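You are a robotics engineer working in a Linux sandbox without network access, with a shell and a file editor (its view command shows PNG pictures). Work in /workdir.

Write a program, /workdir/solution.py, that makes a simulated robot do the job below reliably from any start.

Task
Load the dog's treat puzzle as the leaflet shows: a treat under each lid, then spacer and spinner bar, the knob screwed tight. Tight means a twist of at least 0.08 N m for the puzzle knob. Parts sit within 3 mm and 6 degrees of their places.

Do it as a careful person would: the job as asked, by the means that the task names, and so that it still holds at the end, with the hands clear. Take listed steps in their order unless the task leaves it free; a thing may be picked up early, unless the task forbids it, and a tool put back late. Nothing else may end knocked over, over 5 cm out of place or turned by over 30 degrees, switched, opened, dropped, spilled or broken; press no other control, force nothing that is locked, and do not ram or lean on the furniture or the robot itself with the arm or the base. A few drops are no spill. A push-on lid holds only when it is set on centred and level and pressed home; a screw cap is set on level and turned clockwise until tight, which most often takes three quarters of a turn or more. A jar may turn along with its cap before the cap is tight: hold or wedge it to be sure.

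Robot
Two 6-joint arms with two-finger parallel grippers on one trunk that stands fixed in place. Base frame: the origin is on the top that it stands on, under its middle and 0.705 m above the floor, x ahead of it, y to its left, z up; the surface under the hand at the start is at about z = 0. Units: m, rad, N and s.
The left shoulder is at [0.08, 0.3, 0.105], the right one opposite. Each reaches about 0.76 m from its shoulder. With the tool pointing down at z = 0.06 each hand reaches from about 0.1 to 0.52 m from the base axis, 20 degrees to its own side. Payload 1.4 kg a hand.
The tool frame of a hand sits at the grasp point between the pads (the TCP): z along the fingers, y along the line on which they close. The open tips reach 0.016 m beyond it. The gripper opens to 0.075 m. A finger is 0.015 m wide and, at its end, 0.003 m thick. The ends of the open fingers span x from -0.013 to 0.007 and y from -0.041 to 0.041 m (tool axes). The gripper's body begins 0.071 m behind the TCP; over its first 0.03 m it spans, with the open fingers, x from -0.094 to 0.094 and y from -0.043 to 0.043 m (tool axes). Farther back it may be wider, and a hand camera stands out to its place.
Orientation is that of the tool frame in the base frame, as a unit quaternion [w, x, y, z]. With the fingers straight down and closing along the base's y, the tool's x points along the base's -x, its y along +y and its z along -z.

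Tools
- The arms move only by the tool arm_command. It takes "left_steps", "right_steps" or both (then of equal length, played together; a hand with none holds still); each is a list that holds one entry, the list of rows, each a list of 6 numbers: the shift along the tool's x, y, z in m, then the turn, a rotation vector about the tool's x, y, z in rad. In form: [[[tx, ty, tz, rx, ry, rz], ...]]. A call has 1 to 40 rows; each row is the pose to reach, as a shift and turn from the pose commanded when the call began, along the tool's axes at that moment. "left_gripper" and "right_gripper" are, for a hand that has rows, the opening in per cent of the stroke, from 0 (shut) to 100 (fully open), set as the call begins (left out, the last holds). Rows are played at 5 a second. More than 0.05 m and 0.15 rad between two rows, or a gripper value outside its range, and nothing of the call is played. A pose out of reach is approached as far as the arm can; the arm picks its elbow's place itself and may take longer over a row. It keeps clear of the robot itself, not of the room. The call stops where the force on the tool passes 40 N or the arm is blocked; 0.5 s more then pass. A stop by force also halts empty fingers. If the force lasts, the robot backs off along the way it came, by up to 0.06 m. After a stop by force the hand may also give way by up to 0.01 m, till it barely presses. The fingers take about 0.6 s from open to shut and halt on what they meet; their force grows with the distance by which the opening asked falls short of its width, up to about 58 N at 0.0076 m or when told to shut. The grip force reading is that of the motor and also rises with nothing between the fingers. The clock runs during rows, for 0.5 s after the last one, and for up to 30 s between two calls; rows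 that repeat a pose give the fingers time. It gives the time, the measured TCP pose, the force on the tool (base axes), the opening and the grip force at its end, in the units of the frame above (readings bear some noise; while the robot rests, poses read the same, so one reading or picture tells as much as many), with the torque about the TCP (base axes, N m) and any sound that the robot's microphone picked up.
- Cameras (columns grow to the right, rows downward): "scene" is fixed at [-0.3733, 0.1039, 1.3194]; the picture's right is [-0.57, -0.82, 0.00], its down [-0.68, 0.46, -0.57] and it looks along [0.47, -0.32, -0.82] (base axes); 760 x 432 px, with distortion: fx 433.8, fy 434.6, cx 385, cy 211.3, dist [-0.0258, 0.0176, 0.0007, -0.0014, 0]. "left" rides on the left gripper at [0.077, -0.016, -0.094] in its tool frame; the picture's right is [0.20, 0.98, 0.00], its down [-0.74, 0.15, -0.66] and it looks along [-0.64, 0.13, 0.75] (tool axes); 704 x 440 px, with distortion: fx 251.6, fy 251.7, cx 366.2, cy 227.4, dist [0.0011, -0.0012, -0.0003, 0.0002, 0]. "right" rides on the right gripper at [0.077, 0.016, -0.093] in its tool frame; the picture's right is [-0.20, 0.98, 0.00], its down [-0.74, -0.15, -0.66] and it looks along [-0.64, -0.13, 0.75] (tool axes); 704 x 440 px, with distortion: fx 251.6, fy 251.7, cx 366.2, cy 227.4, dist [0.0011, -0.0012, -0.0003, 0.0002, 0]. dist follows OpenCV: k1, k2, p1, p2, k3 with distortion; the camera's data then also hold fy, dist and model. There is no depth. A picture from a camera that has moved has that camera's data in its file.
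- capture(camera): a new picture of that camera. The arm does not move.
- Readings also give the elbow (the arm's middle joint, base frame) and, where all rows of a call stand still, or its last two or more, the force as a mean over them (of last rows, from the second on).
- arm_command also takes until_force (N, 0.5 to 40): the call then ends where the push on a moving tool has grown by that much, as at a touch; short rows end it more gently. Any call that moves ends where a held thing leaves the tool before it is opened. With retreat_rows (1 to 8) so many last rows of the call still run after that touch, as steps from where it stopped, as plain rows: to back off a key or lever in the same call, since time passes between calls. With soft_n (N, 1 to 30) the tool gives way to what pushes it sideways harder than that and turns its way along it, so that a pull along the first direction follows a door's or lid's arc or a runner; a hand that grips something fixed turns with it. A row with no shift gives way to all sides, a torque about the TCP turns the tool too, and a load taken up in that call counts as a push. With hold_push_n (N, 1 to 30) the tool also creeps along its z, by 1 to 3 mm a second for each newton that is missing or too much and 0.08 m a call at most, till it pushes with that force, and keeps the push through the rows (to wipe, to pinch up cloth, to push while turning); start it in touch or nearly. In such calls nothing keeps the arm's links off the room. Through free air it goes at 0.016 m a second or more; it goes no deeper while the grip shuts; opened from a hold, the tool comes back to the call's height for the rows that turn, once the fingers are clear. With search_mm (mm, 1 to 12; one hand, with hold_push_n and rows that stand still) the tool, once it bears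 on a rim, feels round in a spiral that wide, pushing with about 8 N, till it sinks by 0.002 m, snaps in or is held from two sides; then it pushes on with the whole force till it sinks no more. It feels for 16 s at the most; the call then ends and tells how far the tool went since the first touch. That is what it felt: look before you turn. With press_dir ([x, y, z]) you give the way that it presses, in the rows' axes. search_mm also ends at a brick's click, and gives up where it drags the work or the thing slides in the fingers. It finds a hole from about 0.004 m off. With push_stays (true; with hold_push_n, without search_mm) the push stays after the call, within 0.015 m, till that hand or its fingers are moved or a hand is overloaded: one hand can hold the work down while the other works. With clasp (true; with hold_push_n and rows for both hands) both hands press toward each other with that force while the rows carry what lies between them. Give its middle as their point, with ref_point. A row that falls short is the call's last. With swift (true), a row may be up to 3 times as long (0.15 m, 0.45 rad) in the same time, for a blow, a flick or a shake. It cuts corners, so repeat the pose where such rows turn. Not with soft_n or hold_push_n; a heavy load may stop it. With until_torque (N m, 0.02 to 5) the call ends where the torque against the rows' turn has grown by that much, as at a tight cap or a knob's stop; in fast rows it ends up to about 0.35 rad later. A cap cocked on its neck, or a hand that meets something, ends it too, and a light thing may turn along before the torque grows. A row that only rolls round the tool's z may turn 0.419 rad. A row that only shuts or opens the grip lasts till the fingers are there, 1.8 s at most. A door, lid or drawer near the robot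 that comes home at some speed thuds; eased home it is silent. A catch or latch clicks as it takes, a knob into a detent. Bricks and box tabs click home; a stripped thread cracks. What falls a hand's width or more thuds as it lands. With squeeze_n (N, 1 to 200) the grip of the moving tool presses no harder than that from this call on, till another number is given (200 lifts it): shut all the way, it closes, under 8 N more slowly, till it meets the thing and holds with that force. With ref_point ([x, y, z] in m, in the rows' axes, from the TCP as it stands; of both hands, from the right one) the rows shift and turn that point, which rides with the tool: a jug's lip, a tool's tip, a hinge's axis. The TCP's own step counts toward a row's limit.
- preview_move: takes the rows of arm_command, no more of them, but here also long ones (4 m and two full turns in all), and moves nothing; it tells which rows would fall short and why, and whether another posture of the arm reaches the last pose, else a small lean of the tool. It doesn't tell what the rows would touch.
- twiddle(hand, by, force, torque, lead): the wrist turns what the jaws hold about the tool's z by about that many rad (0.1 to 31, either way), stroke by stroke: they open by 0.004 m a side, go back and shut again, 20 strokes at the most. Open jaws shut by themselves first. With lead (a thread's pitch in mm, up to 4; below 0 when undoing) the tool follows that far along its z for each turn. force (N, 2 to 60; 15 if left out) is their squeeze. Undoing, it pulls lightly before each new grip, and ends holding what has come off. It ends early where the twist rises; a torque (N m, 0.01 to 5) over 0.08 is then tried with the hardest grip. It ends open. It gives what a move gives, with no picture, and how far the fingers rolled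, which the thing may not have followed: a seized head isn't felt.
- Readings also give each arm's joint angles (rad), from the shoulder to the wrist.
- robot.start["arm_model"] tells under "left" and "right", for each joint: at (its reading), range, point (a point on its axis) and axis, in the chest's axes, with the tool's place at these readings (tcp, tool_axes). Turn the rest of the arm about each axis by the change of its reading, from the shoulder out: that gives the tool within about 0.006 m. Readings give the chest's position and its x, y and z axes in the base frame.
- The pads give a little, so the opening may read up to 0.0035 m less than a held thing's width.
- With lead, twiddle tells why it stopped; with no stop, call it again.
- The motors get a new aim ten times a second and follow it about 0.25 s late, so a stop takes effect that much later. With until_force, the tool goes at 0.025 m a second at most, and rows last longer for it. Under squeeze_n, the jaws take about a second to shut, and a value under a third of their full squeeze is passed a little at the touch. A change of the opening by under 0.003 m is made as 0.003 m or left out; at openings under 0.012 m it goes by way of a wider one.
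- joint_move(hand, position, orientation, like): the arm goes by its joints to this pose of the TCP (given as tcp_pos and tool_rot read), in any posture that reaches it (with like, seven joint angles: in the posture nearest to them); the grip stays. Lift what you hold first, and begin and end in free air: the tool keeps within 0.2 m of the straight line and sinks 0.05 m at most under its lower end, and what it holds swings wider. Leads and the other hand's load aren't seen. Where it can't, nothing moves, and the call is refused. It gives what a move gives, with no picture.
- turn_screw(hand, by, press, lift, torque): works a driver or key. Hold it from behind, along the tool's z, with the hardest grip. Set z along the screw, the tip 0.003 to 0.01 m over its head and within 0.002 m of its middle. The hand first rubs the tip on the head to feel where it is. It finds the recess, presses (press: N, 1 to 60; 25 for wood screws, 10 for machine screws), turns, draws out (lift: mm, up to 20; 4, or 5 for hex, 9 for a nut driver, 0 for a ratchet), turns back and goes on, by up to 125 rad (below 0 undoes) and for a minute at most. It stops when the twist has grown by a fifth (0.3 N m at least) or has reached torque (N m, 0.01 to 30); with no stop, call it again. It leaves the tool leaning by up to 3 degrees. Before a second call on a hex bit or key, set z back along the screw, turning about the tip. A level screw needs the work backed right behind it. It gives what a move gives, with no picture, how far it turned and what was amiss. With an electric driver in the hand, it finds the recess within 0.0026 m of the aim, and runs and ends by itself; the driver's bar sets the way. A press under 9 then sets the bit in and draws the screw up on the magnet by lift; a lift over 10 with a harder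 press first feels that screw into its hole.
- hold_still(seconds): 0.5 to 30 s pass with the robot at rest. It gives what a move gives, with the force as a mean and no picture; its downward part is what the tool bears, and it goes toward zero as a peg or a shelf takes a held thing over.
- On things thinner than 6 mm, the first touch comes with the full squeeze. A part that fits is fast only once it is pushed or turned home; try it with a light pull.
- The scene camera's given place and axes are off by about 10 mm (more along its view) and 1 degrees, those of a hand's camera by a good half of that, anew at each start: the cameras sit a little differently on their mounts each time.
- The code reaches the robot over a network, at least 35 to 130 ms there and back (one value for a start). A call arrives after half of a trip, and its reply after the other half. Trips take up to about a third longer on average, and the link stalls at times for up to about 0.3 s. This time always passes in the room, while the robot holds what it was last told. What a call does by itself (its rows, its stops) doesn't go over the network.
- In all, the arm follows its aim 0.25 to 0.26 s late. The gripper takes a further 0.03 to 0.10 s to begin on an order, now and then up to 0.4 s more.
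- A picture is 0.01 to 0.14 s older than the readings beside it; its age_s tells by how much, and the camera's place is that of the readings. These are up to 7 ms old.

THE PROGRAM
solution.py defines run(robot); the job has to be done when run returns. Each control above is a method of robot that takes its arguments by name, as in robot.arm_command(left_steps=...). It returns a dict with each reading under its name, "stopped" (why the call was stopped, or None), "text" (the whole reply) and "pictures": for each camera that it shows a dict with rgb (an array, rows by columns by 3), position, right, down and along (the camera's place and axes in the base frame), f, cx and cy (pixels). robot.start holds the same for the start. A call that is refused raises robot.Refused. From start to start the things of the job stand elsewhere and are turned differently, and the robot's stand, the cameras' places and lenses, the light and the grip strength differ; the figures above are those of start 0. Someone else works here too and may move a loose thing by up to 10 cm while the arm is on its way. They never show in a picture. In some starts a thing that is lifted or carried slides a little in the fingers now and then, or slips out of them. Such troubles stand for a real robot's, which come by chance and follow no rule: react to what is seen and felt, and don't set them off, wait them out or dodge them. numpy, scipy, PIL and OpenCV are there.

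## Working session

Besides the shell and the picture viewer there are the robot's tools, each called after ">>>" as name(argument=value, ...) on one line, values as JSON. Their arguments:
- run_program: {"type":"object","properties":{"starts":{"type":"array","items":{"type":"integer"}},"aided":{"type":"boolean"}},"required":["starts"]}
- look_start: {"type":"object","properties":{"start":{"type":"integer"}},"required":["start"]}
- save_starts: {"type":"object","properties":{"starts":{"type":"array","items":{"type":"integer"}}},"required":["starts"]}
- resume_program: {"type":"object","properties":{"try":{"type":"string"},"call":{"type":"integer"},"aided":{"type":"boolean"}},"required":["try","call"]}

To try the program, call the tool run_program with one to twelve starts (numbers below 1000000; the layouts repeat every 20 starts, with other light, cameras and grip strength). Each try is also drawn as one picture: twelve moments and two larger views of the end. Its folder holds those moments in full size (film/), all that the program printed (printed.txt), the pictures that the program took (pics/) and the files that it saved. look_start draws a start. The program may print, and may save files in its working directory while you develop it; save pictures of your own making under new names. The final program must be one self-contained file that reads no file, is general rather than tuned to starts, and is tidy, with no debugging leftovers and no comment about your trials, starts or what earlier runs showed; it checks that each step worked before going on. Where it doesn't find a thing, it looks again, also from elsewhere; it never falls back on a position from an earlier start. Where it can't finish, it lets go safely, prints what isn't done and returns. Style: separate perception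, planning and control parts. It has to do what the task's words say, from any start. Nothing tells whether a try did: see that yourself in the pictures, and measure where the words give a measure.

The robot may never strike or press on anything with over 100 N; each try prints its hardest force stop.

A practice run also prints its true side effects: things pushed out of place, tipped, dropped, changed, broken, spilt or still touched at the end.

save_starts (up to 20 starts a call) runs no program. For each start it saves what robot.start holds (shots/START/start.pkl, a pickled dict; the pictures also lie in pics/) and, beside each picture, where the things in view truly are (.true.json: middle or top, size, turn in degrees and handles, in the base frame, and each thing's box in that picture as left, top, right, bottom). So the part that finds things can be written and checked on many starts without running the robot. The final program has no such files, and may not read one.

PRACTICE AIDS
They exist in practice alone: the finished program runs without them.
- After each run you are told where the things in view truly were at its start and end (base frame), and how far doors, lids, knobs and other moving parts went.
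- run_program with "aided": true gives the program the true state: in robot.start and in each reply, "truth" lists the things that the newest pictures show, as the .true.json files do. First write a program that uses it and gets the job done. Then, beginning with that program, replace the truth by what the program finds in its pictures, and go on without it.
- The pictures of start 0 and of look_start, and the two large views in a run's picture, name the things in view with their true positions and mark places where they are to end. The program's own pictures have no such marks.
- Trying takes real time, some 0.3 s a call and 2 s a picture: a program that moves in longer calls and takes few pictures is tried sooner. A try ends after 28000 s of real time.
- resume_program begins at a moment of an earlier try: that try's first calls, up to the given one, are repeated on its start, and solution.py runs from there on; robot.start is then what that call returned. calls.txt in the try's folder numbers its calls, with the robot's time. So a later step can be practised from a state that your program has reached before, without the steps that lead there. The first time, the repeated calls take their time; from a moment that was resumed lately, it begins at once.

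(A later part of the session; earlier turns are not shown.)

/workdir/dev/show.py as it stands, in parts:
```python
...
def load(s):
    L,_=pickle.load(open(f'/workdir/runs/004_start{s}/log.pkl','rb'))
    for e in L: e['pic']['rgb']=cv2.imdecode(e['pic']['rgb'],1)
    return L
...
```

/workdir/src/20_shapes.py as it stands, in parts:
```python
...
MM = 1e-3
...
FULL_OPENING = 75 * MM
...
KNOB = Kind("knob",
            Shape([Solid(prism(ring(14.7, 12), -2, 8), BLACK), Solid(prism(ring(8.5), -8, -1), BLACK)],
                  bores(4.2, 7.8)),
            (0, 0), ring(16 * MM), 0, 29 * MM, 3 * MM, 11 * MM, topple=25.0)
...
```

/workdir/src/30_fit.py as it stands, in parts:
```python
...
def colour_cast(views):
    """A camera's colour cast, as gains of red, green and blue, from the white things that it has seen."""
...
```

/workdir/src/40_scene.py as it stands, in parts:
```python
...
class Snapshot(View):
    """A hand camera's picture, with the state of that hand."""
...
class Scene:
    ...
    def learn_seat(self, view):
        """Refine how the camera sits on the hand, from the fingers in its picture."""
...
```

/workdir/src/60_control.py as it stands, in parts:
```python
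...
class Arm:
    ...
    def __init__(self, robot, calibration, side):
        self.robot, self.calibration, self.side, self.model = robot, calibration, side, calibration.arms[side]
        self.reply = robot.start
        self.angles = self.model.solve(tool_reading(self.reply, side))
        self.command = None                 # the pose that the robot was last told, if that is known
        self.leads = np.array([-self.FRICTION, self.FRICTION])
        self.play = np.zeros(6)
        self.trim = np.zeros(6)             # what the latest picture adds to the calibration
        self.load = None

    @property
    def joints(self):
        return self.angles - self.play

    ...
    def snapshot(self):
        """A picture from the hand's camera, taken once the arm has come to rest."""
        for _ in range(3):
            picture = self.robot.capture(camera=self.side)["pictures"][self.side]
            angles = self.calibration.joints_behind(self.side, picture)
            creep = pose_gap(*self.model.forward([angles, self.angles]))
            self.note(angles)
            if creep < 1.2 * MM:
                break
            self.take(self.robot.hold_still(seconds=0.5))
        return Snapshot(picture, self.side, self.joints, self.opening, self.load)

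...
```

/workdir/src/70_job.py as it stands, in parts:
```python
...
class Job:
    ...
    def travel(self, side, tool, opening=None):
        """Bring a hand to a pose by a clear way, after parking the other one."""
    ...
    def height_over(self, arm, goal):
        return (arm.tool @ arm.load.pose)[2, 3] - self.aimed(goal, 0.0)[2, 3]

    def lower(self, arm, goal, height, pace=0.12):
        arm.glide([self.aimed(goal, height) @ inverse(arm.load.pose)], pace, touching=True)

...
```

```bash
cd /workdir && cat src/70_job.py src/90_dev.py && cat dev/build.sh
```

```text
# ----------------------------------------------------------------------------
# Control: the job
# ----------------------------------------------------------------------------

class GiveUp(Exception):
    """The job cannot be finished."""


class Job:
    ATTEMPTS = 10
    # Stations (azimuth, radius, height, lean) from which each hand first looks round, and further ones.
    SURVEY = [(70, 0.22, 0.24, 28), (15, 0.22, 0.24, 28), (-40, 0.22, 0.24, 28),
              (-45, 0.15, 0.14, 4), (15, 0.15, 0.14, 4), (75, 0.15, 0.14, 4)]
    SECOND_SURVEY = [(40, 0.2, 0.26, 34), (-12, 0.2, 0.26, 34), (-62, 0.2, 0.26, 34), (-20, 0.2, 0.18, 12)]

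    def __init__(self, robot):
        self.robot, self.scene = robot, Scene(robot.start)
        self.arms = {side: Arm(robot, self.scene.calibration, side) for side in SIDES}
        self.planner = Planner(self.scene, lambda side: self.arms[side].tool)
        self.to_do = leaflet_steps()
        self.busy = None        # the arm that is not parked
        self.last_seen = {}     # where each kind of part was last had to do with

    # Getting about

    def travel(self, side, tool, opening=None):
        """Bring a hand to a pose by a clear way, after parking the other one."""
        arm = self.arms[side]
        if self.busy not in (None, arm):
            self.park()
        self.busy, arm.trim = arm, np.zeros(6)
        goal = self.scene.calibration.joints(side, tool)
        path = None if np.isnan(goal).any() else self.planner.route(
            side, arm.joints, goal, max(arm.opening, opening or 0.0), arm.load)
        if path is not None:
            arm.follow(path, 0.75 if arm.load else 1.0, **({} if opening is None else arm.fingers(opening)))
        if path is None or pose_gap(arm.tool, tool) > 0.015:
            self.planner.barred.append((side, tool))
            raise Setback("the hand cannot get there")
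        return arm

    def park(self):
        self.travel(self.busy.side, self.planner.parked(self.busy.side), FULL_OPENING)
        self.busy = None

    def look(self, arm):
        view = arm.snapshot()
        view.located = self.scene.locate(view)
        arm.trust(view)
        return view

    def look_at(self, point, distance, sides=SIDES):
        """Go and look at a point; None if no hand can."""
        choice = self.planner.lookout(point, distance, sides)
        return choice and self.look(self.travel(*choice, FULL_OPENING))

    # Finding things

    def draw_in(self):
        """Bring both hands up and in from wherever they start, and park them."""
        for side, arm in self.arms.items():
            x, y, _ = arm.tool[:3, 3] - arm.model.base
            azimuth = np.degrees(np.arctan2(y if side == "left" else -y, x))
            poses = [self.planner.station(side, azimuth, 0.25, 0.2, 20), self.planner.parked(side)]
            arm.sync()
            arm.follow(self.scene.calibration.joints(side, np.array(poses)))

    def survey(self):
        """Look round with both hands: calibrate the cameras and the arms, and find the puzzle and the parts."""
        scene, views = self.scene, []
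        for stations in (self.SURVEY, self.SECOND_SURVEY):
            for side in SIDES[::-1]:
                for station in stations:
                    views.append(self.travel(side, self.planner.station(side, *station), FULL_OPENING).snapshot())
                    scene.learn_seat(views[-1])
            if any(scene.find_puzzle(view) for view in sorted(views, key=lambda view: abs(view.eye[1]))):
                break
        else:
            raise GiveUp("the puzzle is nowhere to be seen")
        unplaced = views
        for _ in range(2):
            unplaced = [view for view in unplaced if not scene.locate(view)]
        for side in SIDES:
            if sum(view.side == side for view in views if view not in unplaced) < 2:
                self.look_at(scene.puzzle[:3, 3], 0.3, [side])
        scene.stage = scene.puzzle
        for view in views:
            scene.aim(view)
            scene.floor.add(view)
        for view in views:
            scene.scan(view)

    def find(self, kind):
        """A loose part of this kind that a close look has shown."""
        scene = self.scene
        grid = apply(scene.stage, at_height(np.mgrid[-0.16:0.25:0.18, -0.45:0.5:0.18].reshape(2, -1).T, -0.02))
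        grid = sorted(grid, key=lambda point: gap_xy(point, self.last_seen.get(kind, scene.puzzle[:3, 3])))
        while grid:
            things = [thing for thing in scene.ranked(kind) if thing.looks < 2 and thing.evidence > 0.25]
            for thing in things[:scene.missing[kind]]:
                if thing.seen_in and thing.evidence > SURE:
                    return thing
            if things:
                things[0].looks += 1
                view = self.look_at(things[0].place, 0.15 + 0.03 * things[0].looks)
            else:
                view = self.look_at(grid.pop(0), 0.27)
            if view:
                scene.scan(view)
        raise GiveUp(f"no {kind.name} is to be found")

    def confirm(self, arm, thing, kinds=KINDS):
        """Look at a part again; it may have been moved meanwhile."""
        view = self.look(arm)
        self.scene.scan(view, kinds)
        if thing.seen_in is not view:
            thing.seen_in = None
            raise Setback(f"the {thing.kind.name} is not where it was")

    # Picking up and setting down

    def pick(self, thing, task):
        """Take a part in hand. Returns the arm and the plan."""
        kind = thing.kind
        self.last_seen[kind] = thing.place
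        for looks in range(5):
            plan = self.planner.transfer(thing, task)
            if plan is None:
                thing.seen_in, thing.looks = None, thing.looks + 1
                raise Setback(f"no grasp suits the {kind.name}")
            arm, hover = self.arms[plan.side], backed(plan.tool, APPROACH)
            if looks and pose_gap(hover, arm.tool) < 0.03:
                break
            self.confirm(self.travel(plan.side, hover, kind.width + GRIP_ROOM), thing)
        else:
            raise Setback(f"the {kind.name} looks different each time")
        arm.glide([hover, plan.tool] if pose_gap(hover, arm.tool) > 6 * MM else [plan.tool], 0.4)
        expected = thing.place
        self.confirm(arm, thing, [kind])
        plan.tool = shifted(plan.tool, thing.place - expected)
        arm.reach(plan.tool, 1.5 * MM, 2)
        if pose_gap(arm.tool, plan.tool) > 8 * MM:
            self.planner.barred.append((arm.side, plan.tool))
            raise Setback(f"the hand does not get to the {kind.name}")
        arm.grip(kind.squeeze)
        self.scene.candidates.remove(thing)
        if not -5 * MM < arm.opening - kind.width < 7 * MM:
            self.scene.mirages.append((kind, thing.place))
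            raise Setback(f"the fingers did not close on the {kind.name}")
        held = inverse(arm.tool) @ shifted(plan.part, thing.place - expected)
        held[1, 3] -= apply(held, [kind.hold * UP])[0, 1]
        tilt = 1.0 if tilt_of(thing.pose) < 0.03 else 5.0
        arm.load = Thing(kind, held, spread_of([1.2 * MM, 0.4 * MM, 1.2 * MM], [tilt, tilt, 3.0]))
        arm.glide([shifted(arm.tool, 4 * MM * UP), backed(arm.tool, APPROACH)], 0.4)
        self.scene.track_load(self.look(arm))
        return arm, plan

    def bring(self, arm, part, tolerance):
        arm.reach(part @ inverse(arm.load.pose), tolerance)

    def release(self, arm, room, rise=3 * MM):
        """Open the fingers by this much and draw back, first straight up."""
        arm.let_go(max(arm.opening, arm.load.kind.width - 1 * MM) + room)
        above = shifted(arm.tool, rise * UP)
        arm.glide([above, backed(above, APPROACH - rise)], 0.4, touching=True)

    def set_down(self, arm, part, level):
        """Put the held part on a flat spot, and see how it has come to lie."""
        kind = arm.load.kind
        self.last_seen[kind] = part[:3, 3]
        self.travel(arm.side, backed(part @ inverse(arm.load.pose), 0.025))
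        self.scene.track_load(self.look(arm))
        arm.glide([shifted(part, -2 * MM * UP) @ inverse(arm.load.pose)], 0.2, touching=True)
        self.release(arm, GRIP_ROOM)
        upright = pose(turn_z(yaw_of(part)), np.r_[part[:2, 3], level + kind.foot])
        self.scene.candidates.append(Thing(kind, upright, spread_of(6 * MM, 10.0), upright, 0.5))
        self.scene.scan(self.look(arm))

    # Fitting a part

    def aimed(self, goal, height):
        return shifted(self.scene.puzzle @ goal, height * UP)

    def line_up(self, arm, goal, height, tolerance):
        """Hold the part at this height over its goal, correcting by sight till it is within the tolerance."""
        for _ in range(5):
            view = self.look(arm)
            if not view.located and not (self.scene.find_puzzle(view) and self.look(arm).located):
                raise Setback("the puzzle is not where it was")
            if not self.scene.track_load(view) and arm.opening < arm.load.kind.width - 5 * MM:
                raise Setback(f"the {arm.load.kind.name} has slipped out")
            miss = step_between(view.tool @ arm.load.pose, self.aimed(goal, height))
            if np.hypot(*miss[:2]) < tolerance and abs(miss[2]) < 2.5 * MM and np.linalg.norm(miss[3:]) < 0.03:
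                return
            self.bring(arm, self.aimed(goal, height), 0.7 * tolerance)

    def height_over(self, arm, goal):
        return (arm.tool @ arm.load.pose)[2, 3] - self.aimed(goal, 0.0)[2, 3]

    def lower(self, arm, goal, height, pace=0.12):
        arm.glide([self.aimed(goal, height) @ inverse(arm.load.pose)], pace, touching=True)

    def drop_in(self, arm, task, goal):
        """Let a treat go as low in its well as the fingers reach."""
        self.line_up(arm, goal, task.entry + 5 * MM, 1.5 * MM)
        sink = self.planner.sink(task, self.aimed(goal, task.release) @ inverse(arm.load.pose), arm.opening + 6 * MM)
        self.lower(arm, goal, task.release - sink, 0.2)
        self.release(arm, 5 * MM, sink + 3 * MM)

    def engage(self, arm, task, goal):
        """Get a part started on the post or in its well."""
        for _ in range(5):
            self.line_up(arm, goal, task.entry + 3.5 * MM, 0.6 * MM if task.entry > PLUG_LENGTH else 0.9 * MM)
            self.lower(arm, goal, task.entry - 9 * MM)
            if self.height_over(arm, goal) < task.entry - 4.5 * MM or task.kind is KNOB:
                return
            self.scene.track_load(self.look(arm))
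            arm.glide([shifted(arm.tool, 4 * MM * UP)], 0.2, touching=True)
        raise Setback(f"the {task.name} does not go in")

    def slide_home(self, arm, task, goal):
        self.engage(arm, task, goal)
        self.lower(arm, goal, -2.5 * MM, 0.2)
        self.scene.track_load(self.look(arm))
        self.release(arm, 12 * MM)

    def screw_on(self, arm, task, goal):
        self.engage(arm, task, goal)
        self.scene.track_load(self.look(arm))
        arm.load, arm.command = None, None
        arm.take(self.robot.twiddle(hand=arm.side, by=20.0, force=15.0, torque=0.13, lead=1.25))
        arm.glide([backed(arm.tool, 0.035)], 0.4, touching=True)

    def install(self, arm, task):
        """Fit the held part in its place, and check that it sits there."""
        scene, kind = self.scene, task.kind
        self.last_seen[kind] = (scene.puzzle @ task.place)[:3, 3]
        goals = shifted(scene.puzzle @ task.place @ symmetries(kind), task.release * UP)
        best = self.planner.best_goal(arm.side, arm.load, goals, task.entry - task.release + 0.015)
        if best is None:
            raise Setback(f"the {kind.name} cannot be fitted as it is held")
        goal = inverse(scene.puzzle) @ shifted(best, -task.release * UP)
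        self.travel(arm.side, self.aimed(goal, task.entry + 0.013) @ inverse(arm.load.pose))
        {TREAT: self.drop_in, KNOB: self.screw_on}.get(kind, self.slide_home)(arm, task, goal)
        scene.calibration.loosen_puzzle(0.3 * MM, 0.1)
        match = scene.measure(self.look(arm), kind, goal)
        scene.missing[kind] -= 1
        if kind is not TREAT:
            scene.fitted.append((kind, goal))

    def recover(self):
        """After a setback, put down what the busy hand still holds and get it into free air."""
        arm = self.busy
        if arm is None:
            return
        if arm.load and arm.opening < arm.load.kind.width - 5 * MM:
            self.last_seen[arm.load.kind], arm.load = arm.tool[:3, 3], None
        if arm.load is None:
            arm.let_go(max(arm.opening, 0.03) + 5 * MM)
        arm.glide([shifted(backed(arm.tool, 0.02), 0.015 * UP)], 0.4, touching=True)
        arm.sync()
        if arm.load:
            self.set_down(arm, *self.planner.put_aside(arm.side, arm.load, arm.tool))

    def do(self, task):
        for _ in range(self.ATTEMPTS):
            try:
                arm, plan = self.pick(self.find(task.kind), task)
                if plan.level is None:
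                    return self.install(arm, task)
                self.set_down(arm, plan.goal, plan.level)
            except Setback:
                self.recover()
        raise GiveUp(f"the {task.name} would not go in its place")

    def load_puzzle(self):
        self.draw_in()
        self.survey()
        while self.to_do:
            self.do(self.to_do[0])
            self.to_do.pop(0)

    def clear_hands(self):
        self.recover()
        if self.busy:
            self.park()


def run(robot):
    job = Job(robot)
    try:
        job.load_puzzle()
    except (GiveUp, Setback, robot.Refused) as reason:
        print(f"Stopped: {reason}. Not done: {', '.join(task.name for task in job.to_do)}.")
    try:
        job.clear_hands()
    except (GiveUp, Setback, robot.Refused) as reason:
        print(f"The hands may not be clear: {reason}.")


# ---- development wrapper (not part of the final program) ----
import pickle, traceback, io, time as _time
ONLY = None
LOG = []
NAMES = {'treat': 'dog treat', 'spacer': 'wooden spacer', 'knob': 'puzzle knob'}
class Rec:
    def __init__(s, robot):
        s.r, s.start, s.Refused, s.n, s.t, s.truth, s.cpu = robot, robot.start, robot.Refused, 0, 0.0, [], _time.process_time()
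        s.spent = 0.0
    def __getattr__(s, name):
        def call(**a):
            s.n += 1; s.spent += _time.process_time() - s.cpu
            try: r = getattr(s.r, name)(**a)
            except s.Refused as e:
                say('REFUSED', name, e); LOG.append(dict(ev='refused', n=s.n, name=name, args=a, why=str(e))); raise
            k = {x: y for x, y in r.items() if x != 'pictures'}
            k['pictures'] = {c: {x: y for x, y in p.items() if x != 'rgb'} for c, p in r.get('pictures', {}).items()}
            LOG.append(dict(ev='call', n=s.n, name=name, args=a, reply=k))
            s.t = r.get('time', s.t)
            if name == 'capture': s.truth = r.get('truth', [])
            if r.get('stopped'): say('STOPPED', name, r['stopped'])
            if name == 'twiddle' or 'search_mm' in a: say(name, r['text'][:420].replace('\n', ' | '))
            s.cpu = _time.process_time()
            return r
        return call
REC = None
def say(*a): print('%3d %3.0fs' % (REC.n, REC.t), *a)
def mm(v): return '[' + ' '.join('%.1f' % (1e3 * x) for x in v) + ']'
def dg(v): return '[' + ' '.join('%.1f' % np.degrees(x) for x in np.atleast_1d(v)) + ']'
def off_truth(kind, frame):
    c = [t for t in REC.truth if t['name'] == NAMES.get(kind.name, kind.name)]
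    if not c: return 'no truth'
    t = min(c, key=lambda t: np.linalg.norm(np.array(t['centre']) - frame[:3, 3]))
    return 'err %s yaw %s tilt %.0f/%s' % (mm(frame[:3, 3] - t['centre']), dg(wrap(yaw_of(frame) - np.radians(t['yaw']), 2 * np.pi / kind.turns)) if kind.turns else '-', np.degrees(tilt_of(frame)), round(t.get('tilt', 0)))
def hook(cls, name, after=None, before=None):
    f = getattr(cls, name, None)
    if f is None: return
    def g(*a, **k):
        if before: before(*a, **k)
        r = f(*a, **k)
        if after: after(r, *a, **k)
        return r
    setattr(cls, name, g)
def _look(v, job, arm, *a, **k):
    v.n = REC.n
    LOG.append(dict(ev='look', n=REC.n, side=arm.side, camera=v.camera, tool=v.tool, joints=v.joints, opening=v.opening, located=v.located, surprise=getattr(job.scene.calibration, 'surprise', 0), puzzle=job.scene.puzzle, trim=arm.trim,
                    load=v.load and (v.load.kind.name, v.load.pose), fitted=[(k.name, p) for k, p in job.scene.fitted], stage=job.scene.stage, truth=REC.truth))
def _track(ok, sc, v, *a, **k):
    LOG.append(dict(ev='load', n=REC.n, ok=ok, kind=v.load.kind.name, pose=v.load.pose, spread=v.load.spread))
    P = inverse(sc.puzzle) @ v.tool @ v.load.pose
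    say('  load', ok, 'loc', v.located and round(sc.calibration.surprise), 'hand', mm(v.load.pose[:3, 3]), 'puz', mm(P[:3, 3]), 'tilt', dg(tilt_of(P)), 'w %.1f' % (v.opening * 1e3), off_truth(v.load.kind, v.tool @ v.load.pose))
def _puz(sc):
    t = [t for t in REC.truth if t['name'] == 'treat puzzle']
    return 'puzzle %s %s' % (mm(sc.puzzle[:3, 3]), dg(yaw_of(sc.puzzle))) + (' true %s %s' % (t[0]['centre'][:2], t[0]['yaw']) if t else '')
def _survey(_, job):
    say('surveyed', _puz(job.scene))
    for k in KINDS: say('   ', k.name, [(mm(t.place), round(float(t.evidence), 2)) for t in job.scene.ranked(k)[:job.scene.missing[k] + 1]])
def _setback(s, *a): Exception.__init__(s, *a); say('SETBACK', *a)
def _follow(_, arm, path, *a, **k):
    goal = np.atleast_2d(path)[-1]
    LOG.append(dict(ev='follow', n=REC.n, side=arm.side, goal=goal, got=arm.joints, angles=arm.angles, leads=arm.leads.copy(), touching=k.get('touching', False)))
def _transfer(p, pl, th, task):
    say('  plan', p and (p.side, round(float(p.cost), 1), 'lean', dg(np.arccos(min(1, -p.tool[2, 2]))), 'relay' if p.level is not None else ''), mm(th.place), 'ev %.2f' % th.evidence, off_truth(th.kind, th.pose))
def _measure(m, sc, v, kind, place, *a):
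    say('  measured', kind.name, 'sup %.2f share %.2f' % (m.support, m.share), mm(step_between(place, m.pose)[:3]), dg(step_between(place, m.pose)[3:]), off_truth(kind, sc.puzzle @ m.pose), _puz(sc))
hook(Job, 'look', _look); hook(Scene, 'track_load', _track); hook(Job, 'survey', _survey); hook(Arm, 'follow', _follow); hook(Planner, 'transfer', _transfer); hook(Scene, 'measure', _measure)
hook(Job, 'do', before=lambda job, task: say('== TASK', task.name))
hook(Arm, 'grip', lambda _, arm, *a: say('  grip w %.1f f %.1f' % (arm.opening * 1e3, arm.reply[arm.side + '_finger_force'])))
hook(Job, 'lower', lambda _, job, arm, goal, h, *a, **k: say('  lowered to %.1f of %.1f' % (1e3 * job.height_over(arm, goal), 1e3 * h), 'F', arm.reply[arm.side + '_wrist_force']))
hook(Job, 'look_at', before=lambda job, p, d, *a: say('  look_at', mm(p), d))
hook(Job, 'set_down', before=lambda job, arm, p, l: say('  set_down', mm(p[:3, 3]), dg(tilt_of(p))))
Setback.__init__ = _setback
Job.ATTEMPTS = 4
_do = Job.do
def _try_do(job, task):
    if REC.t > 750: return say('OUT OF TIME', task.name)
    try: _do(job, task)
    except GiveUp as e: say('GAVE UP', e)
Job.do = _try_do
_run, _steps = run, leaflet_steps
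def leaflet_steps(): return [t for t in _steps() if ONLY is None or any(o in t.name for o in ONLY)]
def run(robot):
    global REC
    REC = Rec(robot)
    try: _run(REC)
    except Exception: print(traceback.format_exc())
    say('END compute %.0f s' % REC.spent)
    start = {k: v for k, v in robot.start.items() if k != 'pictures'}
    start['pictures'] = {c: {x: y for x, y in p.items() if x != 'rgb'} for c, p in robot.start['pictures'].items()}
    pickle.dump((start, LOG), open('log.pkl', 'wb'))
    print(' ' * 1500)
#!/bin/sh
cd /workdir
if [ "$1" = final ]; then cat src/[0-8]*.py > solution.py; else cat src/[0-8]*.py src/90_dev.py > solution.py; fi
python -c "import ast;ast.parse(open('/workdir/solution.py').read())" && wc -l solution.py
```

```bash
cd /workdir && python - <<'E'
import re
def sub(p,a,b):
    s=open(p).read(); assert s.count(a)==1,(p,a,s.count(a)); open(p,'w').write(s.replace(a,b))
sub('src/60_control.py',"""        self.load = None

    @property
    def joints""","""        self.load = None
        self.cast = np.ones(3)              # of the hand camera's colours

    @property
    def joints""")
sub('src/60_control.py',"Snapshot(picture, self.side, self.joints","Snapshot(picture, self.cast, self.side, self.joints")
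sub('src/70_job.py',"""                for station in stations:
                    views.append(self.travel(side, self.planner.station(side, *station), FULL_OPENING).snapshot())
                    scene.learn_seat(views[-1])
""","""                new = [self.travel(side, self.planner.station(side, *station), FULL_OPENING).snapshot()
                       for station in stations]
                views += new
                self.arms[side].cast = colour_cast([view for view in views if view.side == side])
                for view in new:
                    view.cast = self.arms[side].cast
                    scene.learn_seat(view)
""")
sub('src/70_job.py',"""            self.lower(arm, goal, task.entry - 9 * MM)
            if self.height_over(arm, goal) < task.entry - 4.5 * MM or task.kind is KNOB:
""","""            depth = 14 * MM if task.entry > 0.015 else 10 * MM
            self.lower(arm, goal, task.entry - depth)
            if self.height_over(arm, goal) < task.entry - 0.55 * depth or task.kind is KNOB:
""")
E
sed -i "s/^ONLY = None/ONLY = ['spacer', 'spinner', 'knob']/" src/90_dev.py; dev/build.sh; cat dev/fake.py; python -c "
import json
L=json.load(open('dev/layouts.json'))
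print(type(L), list(L)[:3] if isinstance(L,dict) else L[0])" | cut -c1-600
```

```text
1976 solution.py
"""crude offline stand-in for the robot, to catch Python bugs"""
from plan20 import *
def lab2rgb(sat,hue,L):
    k=(L+16)/100; lab=np.array([[[L,sat*k*np.cos(np.radians(hue)),sat*k*np.sin(np.radians(hue))]]],np.float32)
    return np.clip(cv2.cvtColor(lab,cv2.COLOR_Lab2RGB)[0,0],0,1)
PAINT={BEECH:lab2rgb(38,86,78),DOWEL:lab2rgb(40,82,72),RED:lab2rgb(85,31,48),BLUE:lab2rgb(70,-79,42),GREEN:lab2rgb(62,145,55),YELLOW:lab2rgb(70,94,80),
 ORANGE:lab2rgb(70,62,65),BROWN:lab2rgb(56,42,35),BLACK:lab2rgb(2,0,15),GREY:lab2rgb(2,0,25),STEEL:lab2rgb(3,0,60),WHITE:lab2rgb(2,0,85),TABLE:lab2rgb(50,60,58),None:lab2rgb(3,0,30)}
class Refused(Exception): pass
class Fake:
    Refused=Refused
    def __init__(s,start,slip=0,move=0):
        s.rng=np.random.default_rng(start); s.start=dict(start_of(start)); s.puzzle,s.boards,things=layout(start)
        s.things=[dict(kind=k,pose=T,held=None) for k,T in things]; s.t=0; s.n=0; s.slip=slip; s.move=move
        s.cal=Calibration(s.start); s.cal.state=s.rng.normal(size=42)*np.sqrt(np.diag(s.cal.spread))*0.8
        s.cmd={k:tool_reading(s.start,k) for k in SIDES}; s.q={k:s.cal.arms[k].solve(s.cmd[k]) for k in SIDES}; s.open={k:.075 for k in SIDES}
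        s.leaf=s.puzzle.copy(); s.cpu=time.process_time(); s.compute=0; s.npic=0
    def tool(s,k): return s.cal.tool(k,s.q[k])
    def pose_of(s,th): return th['pose'] if th['held'] is None else s.tool(th['held'])@th['pose']
    def tick(s):
        d=time.process_time()-s.cpu; s.compute+=d; s.t+=min(d,30)+.1; s.n+=1
    def reply(s,stopped=None):
        r=dict(stopped=stopped,text='',time=s.t,pictures={},truth=s.truth())
        for k in SIDES:
            T=s.cal.arms[k].forward(s.q[k]); x,y,z,w=Rotation.from_matrix(T[:3,:3]).as_quat()
            r.update({k+'_tcp_pos':np.round(T[:3,3],4),k+'_tool_rot':np.round([w,x,y,z],3),k+'_gripper_width':s.open[k],k+'_finger_force':5.,k+'_wrist_force':np.zeros(3),k+'_wrist_torque':np.zeros(3),k+'_joint angles':np.insert(s.q[k],2,0)})
        s.cpu=time.process_time(); return r
    def truth(s):
        inv={v:k for k,v in BYNAME.items()}; out=[dict(name='treat puzzle',centre=list(s.puzzle[:2,3])+[.049],yaw=0,tilt=0)]
        for th in s.things:
            T=s.pose_of(th); out.append(dict(name=inv[th['kind']],centre=list(T[:3,3]),yaw=np.degrees(yaw_of(T)),tilt=np.degrees(tilt_of(T))))
        return out
    def floor(s,p): return .009*any(np.all(abs(p[:2]-b[:2])<[.17,.1225]) for b in s.boards)
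    def rest_z(s,th,T):
        k=th['kind']; L=inverse(s.puzzle)@T; p=L[:3,3]
        if np.any(abs(p[:2])>[.1,.12]): return s.floor(T[:3,3])+k.foot
        for task in leaflet_steps():
            if task.kind is k:
                d=gap_xy(p,task.place[:3,3]); tol=.008 if k is TREAT else .0017 if k in LIDS.values() else .0011
                if d<tol: return .036+task.place[2,3]+(task.entry if k is KNOB else 0)
                if d<.012 and k not in (TREAT,KNOB): return .036+task.place[2,3]+task.entry
        return .036+k.foot
    def go(s,k,T):
        s.cmd[k]=T; q=s.cal.arms[k].solve(T)
        if np.isnan(q).any(): return
        D=Arm.FRICTION*.9; new=np.clip(s.q[k],q-D,q+D); old=s.q[k]; s.q[k]=new
        for th in s.things:
            if th['held']==k:
                P=s.pose_of(th)
                if tilt_of(P)<.2:
                    low=s.rest_z(th,P); was=(s.cal.tool(k,old)@th['pose'])[2,3]
                    if P[2,3]<low and was>low-.002: s.q[k]=s.cal.joints(k,shifted(s.tool(k),(low-P[2,3])*UP))
    def drop(s,th):
        T=s.pose_of(th); th['held']=None; T=pose(turn_z(yaw_of(T)) if tilt_of(T)<1 else np.eye(3),T[:3,3].copy()); T[2,3]=s.rest_z(th,T); th['pose']=T
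    def fingers(s,k,w):
        held=[t for t in s.things if t['held']==k]
        if held:
            if w>held[0]['kind'].width: s.drop(held[0]); s.open[k]=w
            return
        for th in s.things:
            L=inverse(s.tool(k))@th['pose']; g=apply(L,[th['kind'].hold*UP])[0]
            if th['held'] is None and w<th['kind'].width<s.open[k]+.002 and abs(g[0])<.012 and abs(g[1])<s.open[k]/2 and -.01<g[2]<.024:
                L[1,3]-=g[1]; th['pose'],th['held']=L,k; s.open[k]=th['kind'].width-.001; return
        s.open[k]=w
    def arm_command(s,**a):
        s.tick(); stopped=None
        for k in SIDES:
            if k+'_steps' not in a: continue
            rows=np.array(a[k+'_steps'][0]); assert 1<=len(rows)<=40 and np.isfinite(rows).all(); json.dumps(a)
            Ts=pose(turn(rows[:,3:]),rows[:,:3])
            for A,B in zip([np.eye(4),*Ts],Ts):
                d=np.linalg.norm(step_between(A,B).reshape(2,3),axis=1)
                if d[0]>.05 or d[1]>.15: raise Refused('row too long %s'%d)
            if k+'_gripper' in a: s.fingers(k,a[k+'_gripper']*.00075)
            for T in s.cmd[k]@Ts:
                s.go(k,T); s.t+=.2
                for th in s.things:
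                    if th['held']==k and s.rng.random()<s.slip/60 and s.tool(k)[2,3]>.06:
                        s.drop(th); s.open[k]=0.; stopped='the held thing left the tool'; print('   FAKE slip',th['kind'].name,th['pose'][:3,3])
                if stopped: break
            s.q[k]=s.q[k]+s.rng.normal(size=6)*.0007*(np.abs(rows).max()>0)
            if s.rng.random()<s.move/40:
                c=[t for t in s.things if t['held'] is None and np.any(abs(t['pose'][:2,3]-s.puzzle[:2,3])>[.11,.13])]
                if c:
                    th=min(c,key=lambda t:gap_xy(t['pose'][:3,3],s.tool(k)[:3,3])); T=shifted(th['pose'],np.r_[s.rng.uniform(-.07,.07,2),0])
                    if np.any(abs(T[:2,3]-s.puzzle[:2,3])>[.15,.17]) and s.tool(k)[2,3]>.08: th['pose']=T; s.drop(th); print('   FAKE moved',th['kind'].name)
        s.t+=.5; return s.reply(stopped)
    def joint_move(s,hand,position,orientation,like=None):
        s.tick(); w,x,y,z=orientation; s.go(hand,pose(Rotation.from_quat([x,y,z,w]).as_matrix(),position)); s.t+=1.2; return s.reply()
    def hold_still(s,seconds): s.tick(); s.t+=seconds; return s.reply()
    def preview_move(s,**a): s.tick(); r=s.reply(); r['text']='every row is in reach'; return r
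    def twiddle(s,hand,by,**a):
        s.tick(); s.t+=20
        for th in s.things:
            if th['held']==hand or (th['kind'] is KNOB and gap_xy(th['pose'][:3,3],s.tool(hand)[:3,3])<.01):
                s.drop(th)
                if gap_xy(th['pose'][:3,3],s.puzzle[:3,3])<.002: th['pose'][2,3]=.036+.056
        s.open[hand]=.036; r=s.reply(); r['text']='twiddle: the twist rose'; return r
    def capture(s,camera):
        s.tick(); k=camera; p=dict(s.start['pictures'][k]); T=s.cal.arms[k].forward(s.q[k])@s.cal.seats[k]; s.npic+=1
        p.update(position=T[:3,3],right=T[:3,0],down=T[:3,1],along=T[:3,2],rgb=s.render(k,p)); out=dict(pictures={k:p},truth=s.truth()); cv2.imwrite('pics/%03d_%s.png'%(s.n,k),p['rgb'][...,::-1]); s.cpu=time.process_time(); return out
    def render(s,k,p):
        C=s.cal.camera(k,s.q[k]); H,W=p['rgb'].shape[:2]; v,u=np.mgrid[:H,:W]
        rays=(np.dstack([(u-p['cx'])/p['f'],(v-p['cy'])/p['fy'],np.ones((H,W))])@C[:3,:3].T).astype(np.float32); eye=C[:3,3]
        z=np.where(rays[...,2]<-1e-3,-eye[2]/np.minimum(rays[...,2],-1e-3),9.); hit=eye+rays*z[...,None]
        im=(PAINT[TABLE]*(1+.05*np.sin(hit[...,:1]*300)*np.sin(hit[...,1:2]*20))).astype(np.float32); im[z>=9]=.5
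        items=[(Solid(prism(oblong(170,122.5),0,9),WHITE),pose(pos=b),None) for b in s.boards]+[(Solid(LEAFLET.corners/MM,WHITE),s.leaf,None),(BLOCK,s.puzzle,None),(POST,s.puzzle,None)]
        items+=[(so,s.pose_of(th),th['kind']) for th in s.things for so in th['kind'].shape.solids]+[(so,s.tool(k),None) for so in gripper(round(s.open[k],3)).solids[:4]]+[(so,np.eye(4),None) for so in STAND]
        def cast(so,e,r):
            a=so.planes@np.r_[e,1]; b=r@so.planes[:,:3].T.astype(np.float32); t=-a.astype(np.float32)/np.where(abs(b)<1e-9,1e-9,b)
            tin=np.where(b<0,t,-1); tout=np.where(b<0,99,t); return tin.max(-1),tout.min(-1),tin.argmax(-1),tout.argmin(-1)
        for so,T,kind in items:
            c=apply(inverse(C)@T,so.corners)
            if c[:,2].max()<.01: continue
            if c[:,2].min()>.005:
                px=c[:,:2]/c[:,2:]*p['f']+[p['cx'],p['cy']]; lo=np.clip(px.min(0)-2,0,[W,H]).astype(int); hi=np.clip(px.max(0)+2,0,[W,H]).astype(int)
            else: lo,hi=(0,0),(W,H)
            w=np.s_[lo[1]:hi[1],lo[0]:hi[0]]
            if rays[w].size==0: continue
            e=apply(inverse(T),[eye])[0]; r=rays[w]@T[:3,:3].astype(np.float32); tin,tout,f,_=cast(so,e,r); m=(tin<tout)&(tin>0)&(tin<z[w])
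            col=PAINT[BEECH if so is BLOCK else so.colour]*(.82+.18*(so.planes[:,:3]@T[:3,:3].T@unit([-.3,.4,1])))[f][...,None]; loc=e+r*tin[...,None]
            if so is BLOCK:
                for task in leaflet_steps()[:4]:
                    mm=m&(loc[...,2]>-1e-4)&(gap_xy(loc,task.place[:3,3])<.04); mm[mm]=task.cavity.distance(loc[mm])<0
                    _,o,_,_=cast(task.cavity,e,r[mm]); tin[mm]=np.minimum(o,(-.03-e[2])/r[mm][:,2]); col[mm]*=.5
            if kind in (SPACER,BAR): col[(np.hypot(loc[...,0],loc[...,1])<.0045)]*=.4
            im[w][m]=col[m]; z[w][m]=tin[m]
        return np.clip(cv2.GaussianBlur(im,(0,0),.7)*255+s.rng.normal(size=im.shape)*1.5,0,255).astype(np.uint8)
if __name__=='__main__':
    import os
    exec(compile(open('/workdir/src/90_dev.py').read(),'/workdir/src/90_dev.py','exec')); os.makedirs('/tmp/fake%s/pics'%sys.argv[1],exist_ok=True); os.chdir('/tmp/fake%s'%sys.argv[1])
    r=Fake(int(sys.argv[1]),*map(float,sys.argv[2:])); t0=time.time(); run(r)
    print('sim %.0f s, compute %.0f s, calls %d, pics %d, real %.0f'%(r.t,r.compute,r.n,r.npic,time.time()-t0))
    for th in r.things: T=inverse(r.puzzle)@r.pose_of(th); print(th['kind'].name,T[:3,3]*1e3,'yaw %.0f'%np.degrees(yaw_of(T)),end='; ')
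<class 'dict'> ['0', '1', '2']
```

```bash
cd /workdir && sed -i 's/return .036+task.place/return .037+task.place/g; s/return .036+k.foot/return .037+k.foot/; s/=.036+.056/=.037+.056/; s/PAINT={BEECH:lab2rgb(38,86,78),/PAINT={BEECH:lab2rgb(38,86,78),SHADED_BEECH:lab2rgb(38,86,78),/' dev/fake.py && cd dev && timeout 550 python fake.py 4 2>&1 | cut -c1-170 | tail -50
```

```text
Traceback (most recent call last):
  File "/workdir/src/90_dev.py", line 87, in run
    try: _run(REC)
         ~~~~^^^^^
  File "/workdir/src/70_job.py", line 299, in run
    job.load_puzzle()
    ~~~~~~~~~~~~~~~^^
  File "/workdir/src/70_job.py", line 285, in load_puzzle
    self.survey()
    ~~~~~~~~~~~^^
  File "/workdir/src/90_dev.py", line 42, in g
    r = f(*a, **k)
  File "/workdir/src/70_job.py", line 75, in survey
    new = [self.travel(side, self.planner.station(side, *station), FULL_OPENING).snapshot()
           ~~~~~~~~~~~~~~~~~~~~~~~~~~~~~~~~~~~~~~~~~~~~~~~~~~~~~~~~~~~~~~~~~~~~~~~~~~~~~~^^
  File "/workdir/src/60_control.py", line 142, in snapshot
    picture = self.robot.capture(camera=self.side)["pictures"][self.side]
              ~~~~~~~~~~~~~~~~~~^^^^^^^^^^^^^^^^^^
  File "/workdir/src/90_dev.py", line 15, in call
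    try: r = getattr(s.r, name)(**a)
             ~~~~~~~~~~~~~~~~~~^^^^^
  File "/workdir/dev/fake.py", line 100, in capture
    p.update(position=T[:3,3],right=T[:3,0],down=T[:3,1],along=T[:3,2],rgb=s.render(k,p)); out=dict(pictures={k:p},truth=s.truth()); cv2.imwrite('pics/%03d_%s.png'%(s.n,k
                                                                           ~~~~~~~~^^^^^
  File "/workdir/dev/fake.py", line 123, in render
    mm=m&(loc[...,2]>-1e-4)&(gap_xy(loc,task.place[:3,3])<.04); mm[mm]=task.cavity.distance(loc[mm])<0
                                                                       ^^^^^^^^^^^^^^^^^^^^
AttributeError: 'NoneType' object has no attribute 'distance'

  8  15s END compute 0 s
                                                                                                                                                                          
sim 15 s, compute 0 s, calls 8, pics 2, real 1
round lid [ 80. 290.  -9.] yaw -90; square lid [ -7. 375.  -9.] yaw -123; treat [ -27. -446.  -18.] yaw 175; treat [  53. -303.  -18.] yaw 154; hexagonal lid [ 65. 498. -
```

```bash
cd /workdir && sed -i 's/for task in leaflet_steps()/for task in STEPS/g; s/^class Refused(Exception): pass/STEPS=leaflet_steps()\nclass Refused(Exception): pass/' dev/fake.py && cd dev && timeout 550 python fake.py 4 2>&1 | cut -c1-170 | tail -60; python - <<'E'
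import json
L=json.load(open('/workdir/dev/layouts.json'))
for s in map(str,range(20)):
    t=L[s]
    print(s,str(t)[:50] if not isinstance(t,list) else [(x['name'][:9],[round(v,2) for v in x['centre'][:2]],x.get('tilt',0)) for x in t if any(k in x['name'] for k in ('knob','spacer','spinner'))])
E
```

```text
223 300s   grip w 17.0 f 5.0
225 302s   load True loc 1 hand [0.8 0.0 13.8] puz [80.4 287.8 40.1] tilt [0.1] w 17.0 err [1.9 1.1 -0.4] yaw - tilt 0/0
227 306s   load True loc 6 hand [1.2 -0.0 13.4] puz [-51.3 62.0 30.4] tilt [0.3] w 17.0 err [0.2 1.6 -0.3] yaw - tilt 0/0
229 307s   load True loc 13 hand [1.3 -0.1 13.3] puz [-48.2 62.4 21.2] tilt [0.3] w 17.0 err [-0.2 1.4 -0.3] yaw - tilt 0/0
233 311s   load True loc 11 hand [1.3 -0.0 13.2] puz [-49.8 61.9 21.0] tilt [0.1] w 17.0 err [-0.4 1.4 -0.2] yaw - tilt 0/0
234 313s   lowered to 0.4 of -2.0 F [0. 0. 0.]
235 314s   lowered to -0.5 of -2.5 F [0. 0. 0.]
236 314s   load True loc 19 hand [1.3 -0.0 13.2] puz [-50.2 61.8 9.0] tilt [0.2] w 17.0 err [-0.2 1.2 -0.4] yaw - tilt 0/0
239 317s   measured round lid sup 0.95 share 0.72 [-0.1 -0.1 -1.3] [0.6 0.2 -1.0] err [-0.3 1.4 -1.2] yaw - tilt 1/0 puzzle [315.5 -57.8 37.0] [-0.4] true [np.float64(0.3
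239 317s == TASK spacer
239 317s   plan ('right', 0.5, 'lean', '[6.0]', '') [345.0 -287.1 27.2] ev 0.77 err [-2.0 1.9 0.2] yaw - tilt 0/0
242 324s   plan ('right', 0.1, 'lean', '[6.0]', '') [345.3 -287.3 27.0] ev 0.81 err [-1.7 1.7 -0.0] yaw - tilt 0/0
246 329s   grip w 23.0 f 5.0
248 331s   load True loc 1 hand [0.4 -0.2 12.3] puz [26.6 -228.0 40.4] tilt [1.5] w 23.0 err [-1.7 2.0 0.0] yaw - tilt 1/0
250 335s   load True loc 2 hand [0.3 -0.3 12.4] puz [-0.6 0.2 90.3] tilt [0.5] w 23.0 err [-0.5 2.4 0.1] yaw - tilt 0/1
254 338s   load True loc 2 hand [0.3 -0.2 12.5] puz [-0.5 -0.1 81.0] tilt [0.4] w 23.0 err [-0.4 2.4 0.1] yaw - tilt 0/2
255 340s   lowered to 45.9 of 46.0 F [0. 0. 0.]
256 343s   lowered to 0.2 of -2.5 F [0. 0. 0.]
257 343s   load True loc 1 hand [0.3 -0.3 12.6] puz [0.6 0.1 18.1] tilt [0.1] w 23.0 err [-0.3 2.5 0.1] yaw - tilt 0/2
260 346s   measured spacer sup 0.49 share 0.75 [1.7 0.8 -2.2] [-1.2 1.6 1.3] err [0.8 3.2 -2.1] yaw - tilt 2/0 puzzle [315.9 -58.0 37.0] [-0.4] true [np.float64(0.317), n
260 346s == TASK spinner bar
260 346s   look_at [540.3 217.5 15.1] 0.18
263 354s   plan ('left', 4.5, 'lean', '[24.0]', '') [539.6 218.4 15.4] ev 0.73 err [0.6 1.4 0.4] yaw [-0.6] tilt 0/0
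265 361s   plan ('left', 3.9, 'lean', '[24.0]', '') [540.4 218.6 15.3] ev 0.77 err [1.4 1.6 0.3] yaw [-0.3] tilt 0/0
268 365s   grip w 25.0 f 5.0
270 366s   load True loc False hand [-0.2 -0.2 11.4] puz [203.7 282.3 27.3] tilt [0.7] w 25.0 err [1.1 -1.2 1.8] yaw [-0.6] tilt 1/0
272 373s   load True loc 2 hand [-0.2 -0.3 11.3] puz [-0.7 -1.1 80.1] tilt [0.4] w 25.0 err [-1.2 2.1 1.5] yaw [-0.5] tilt 0/0
276 377s   load True loc 5 hand [-0.1 -0.3 11.3] puz [1.9 1.2 67.7] tilt [0.5] w 25.0 err [-1.7 1.2 1.2] yaw [-0.5] tilt 0/1
278 378s   load True loc 3 hand [-0.1 -0.3 11.3] puz [-1.8 -0.8 70.7] tilt [0.1] w 25.0 err [-1.2 2.0 1.3] yaw [-0.4] tilt 0/0
281 381s   load True loc 4 hand [-0.0 -0.3 11.2] puz [2.2 0.7 69.3] tilt [0.3] w 25.0 err [-1.6 1.0 1.2] yaw [-0.5] tilt 0/0
285 385s   load True loc 3 hand [-0.0 -0.3 11.2] puz [-0.1 0.4 69.0] tilt [0.2] w 25.0 err [-1.7 1.1 1.3] yaw [-0.5] tilt 0/0
286 387s   lowered to 11.1 of 9.8 F [0. 0. 0.]
287 388s   lowered to -3.6 of -2.5 F [0. 0. 0.]
288 388s   load True loc 1 hand [0.1 -0.2 11.2] puz [-0.6 0.7 38.7] tilt [0.3] w 25.0 err [-1.3 1.3 1.3] yaw [-0.4] tilt 0/0
291 391s   measured spinner bar sup 0.31 share 0.81 [-0.8 -0.2 0.4] [-1.0 -0.4 0.3] err [-1.6 0.4 -23.3] yaw [-0.4] tilt 1/0 puzzle [315.7 -58.3 37.0] [-0.4] true [np.flo
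291 391s == TASK knob
291 391s   look_at [472.8 -533.2 12.9] 0.18
294 399s   plan ('right', 6.7, 'lean', '[9.9]', 'relay') [475.7 -533.5 12.6] ev 0.81 err [-2.3 1.5 -0.4] yaw - tilt 46/46
296 402s   plan ('right', 6.7, 'lean', '[11.1]', 'relay') [475.6 -534.1 12.0] ev 0.85 err [-2.4 0.9 -1.0] yaw - tilt 46/46
299 406s   grip w 28.0 f 5.0
301 408s   load True loc False hand [2.7 -0.3 11.7] puz [155.7 -466.8 26.4] tilt [46.4] w 28.0 err [-3.8 -1.0 -0.5] yaw - tilt 46/46
301 408s   set_down [319.2 -459.5 19.2] [18.0]
303 411s   load True loc False hand [2.7 -0.3 11.6] puz [-7.3 -393.6 1.8] tilt [17.8] w 28.0 err [-1.5 0.2 0.2] yaw - tilt 18/18
307 416s   plan ('right', 0.7, 'lean', '[0.0]', '') [319.4 -457.3 17.0] ev 0.64 err [-1.1 2.2 -0.0] yaw - tilt 0/0
309 419s   plan ('right', 0.4, 'lean', '[0.0]', '') [317.9 -458.3 17.0] ev 0.69 err [-2.7 1.2 -0.0] yaw - tilt 0/0
312 423s   grip w 28.0 f 5.0
314 425s   load True loc False hand [-0.8 -0.2 13.1] puz [4.9 -400.2 31.2] tilt [0.1] w 28.0 err [-1.9 2.6 -0.3] yaw - tilt 0/0
316 432s   load True loc 3 hand [-0.9 -0.2 13.3] puz [0.5 0.5 81.1] tilt [0.3] w 28.0 err [-1.5 3.1 -0.7] yaw - tilt 0/0
318 433s   load True loc 12 hand [-1.5 -0.4 13.4] puz [-1.2 1.9 70.2] tilt [0.5] w 28.0 err [-2.2 4.7 -1.8] yaw - tilt 1/1
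320 434s   load True loc 2 hand [-1.5 -0.4 13.7] puz [1.0 -1.2 72.4] tilt [0.5] w 28.0 err [-1.4 3.8 -1.0] yaw - tilt 1/1
324 438s   load True loc 21 hand [-1.8 -0.5 13.8] puz [-2.6 1.4 70.8] tilt [0.4] w 28.0 err [-2.0 4.2 -1.9] yaw - tilt 0/1
328 442s   load True loc 1 hand [-1.6 -0.5 13.9] puz [1.0 -1.2 72.6] tilt [0.4] w 28.0 err [-1.0 2.9 -1.1] yaw - tilt 0/2
332 447s   lowered to 1.7 of 1.8 F [0. 0. 0.]
333 447s   load False loc 4 hand [-1.6 -0.5 13.9] puz [-0.6 1.1 57.7] tilt [0.2] w 28.0 err [-1.3 3.5 -1.4] yaw - tilt 0/2
334 468s twiddle twiddle: the twist rose
336 469s   measured knob sup 0.00 share 1.00 [0.3 -0.6 -0.4] [0.2 0.1 -0.0] err [-0.6 2.0 -0.1] yaw - tilt 0/0 puzzle [315.7 -58.4 37.0] [-0.3] true [np.float64(0.317), n
340 479s END compute 35 s
                                                                                                                                                                          
sim 479 s, compute 35 s, calls 340, pics 126, real 88
round lid [-50.93  63.15  10.5 ] yaw -121; square lid [-50.49 -61.92  10.5 ] yaw -180; treat [ 44.11  61.7  -19.8 ] yaw -180; treat [-52.52 -60.94 -19.8 ] yaw -179; hexag
0 [('wooden sp', [0.36, -0.33], 0), ('spinner b', [0.46, 0.31], 6), ('puzzle kn', [0.35, -0.63], 0)]
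1 [('wooden sp', [0.36, -0.26], 90), ('spinner b', [0.47, 0.39], 0), ('puzzle kn', [0.53, -0.54], 36)]
2 [('wooden sp', [0.36, -0.25], 90), ('spinner b', [0.52, 0.36], 0), ('puzzle kn', [0.34, -0.53], 0)]
3 [('wooden sp', [0.37, -0.61], 0), ('spinner b', [0.54, 0.05], 0), ('puzzle kn', [0.45, -0.7], 0)]
4 [('wooden sp', [0.35, -0.29], 0), ('spinner b', [0.54, 0.22], 0), ('puzzle kn', [0.48, -0.54], 46)]
5 [('wooden sp', [0.43, -0.55], 0), ('spinner b', [0.54, 0.14], 0), ('puzzle kn', [0.42, -0.69], 0)]
6 [('wooden sp', [0.43, -0.55], 0), ('spinner b', [0.55, 0.07], 0), ('puzzle kn', [0.35, -0.72], 0)]
7 [('wooden sp', [0.36, -0.4], 0), ('spinner b', [0.54, 0.34], 0), ('puzzle kn', [0.5, -0.44], 0)]
8 [('wooden sp', [0.34, -0.52], 0), ('spinner b', [0.49, 0.24], 0), ('puzzle kn', [0.34, -0.58], 0)]
9 [('wooden sp', [0.36, -0.43], 0), ('spinner b', [0.53, 0.17], 0), ('puzzle kn', [0.36, -0.67], 0)]
10 [('wooden sp', [0.32, -0.44], 0), ('spinner b', [0.45, 0.21], 0), ('puzzle kn', [0.41, -0.63], 51)]
11 [('wooden sp', [0.33, -0.41], 0), ('spinner b', [0.53, 0.28], 0), ('puzzle kn', [0.52, -0.47], 0)]
12 [('wooden sp', [0.31, -0.5], 0), ('spinner b', [0.52, 0.22], 0), ('puzzle kn', [0.47, -0.61], 0)]
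13 [('wooden sp', [0.32, -0.24], 0), ('spinner b', [0.45, 0.46], 0), ('puzzle kn', [0.27, -0.38], 0)]
14 [('wooden sp', [0.34, -0.24], 0), ('spinner b', [0.54, 0.26], 0), ('puzzle kn', [0.47, -0.51], 0)]
15 [('wooden sp', [0.36, -0.33], 0), ('spinner b', [0.47, 0.16], 0)]
16 [('wooden sp', [0.28, -0.33], 0), ('spinner b', [0.46, 0.22], 0), ('puzzle kn', [0.42, -0.59], 0)]
17 [('wooden sp', [0.32, -0.35], 0), ('spinner b', [0.53, 0.23], 0), ('puzzle kn', [0.51, -0.46], 0)]
18 [('wooden sp', [0.35, -0.24], 0), ('spinner b', [0.55, 0.23], 6), ('puzzle kn', [0.35, -0.5], 0)]
19 [('wooden sp', [0.29, -0.28], 0), ('spinner b', [0.52, 0.25], 0), ('puzzle kn', [0.48, -0.52], 0)]
```

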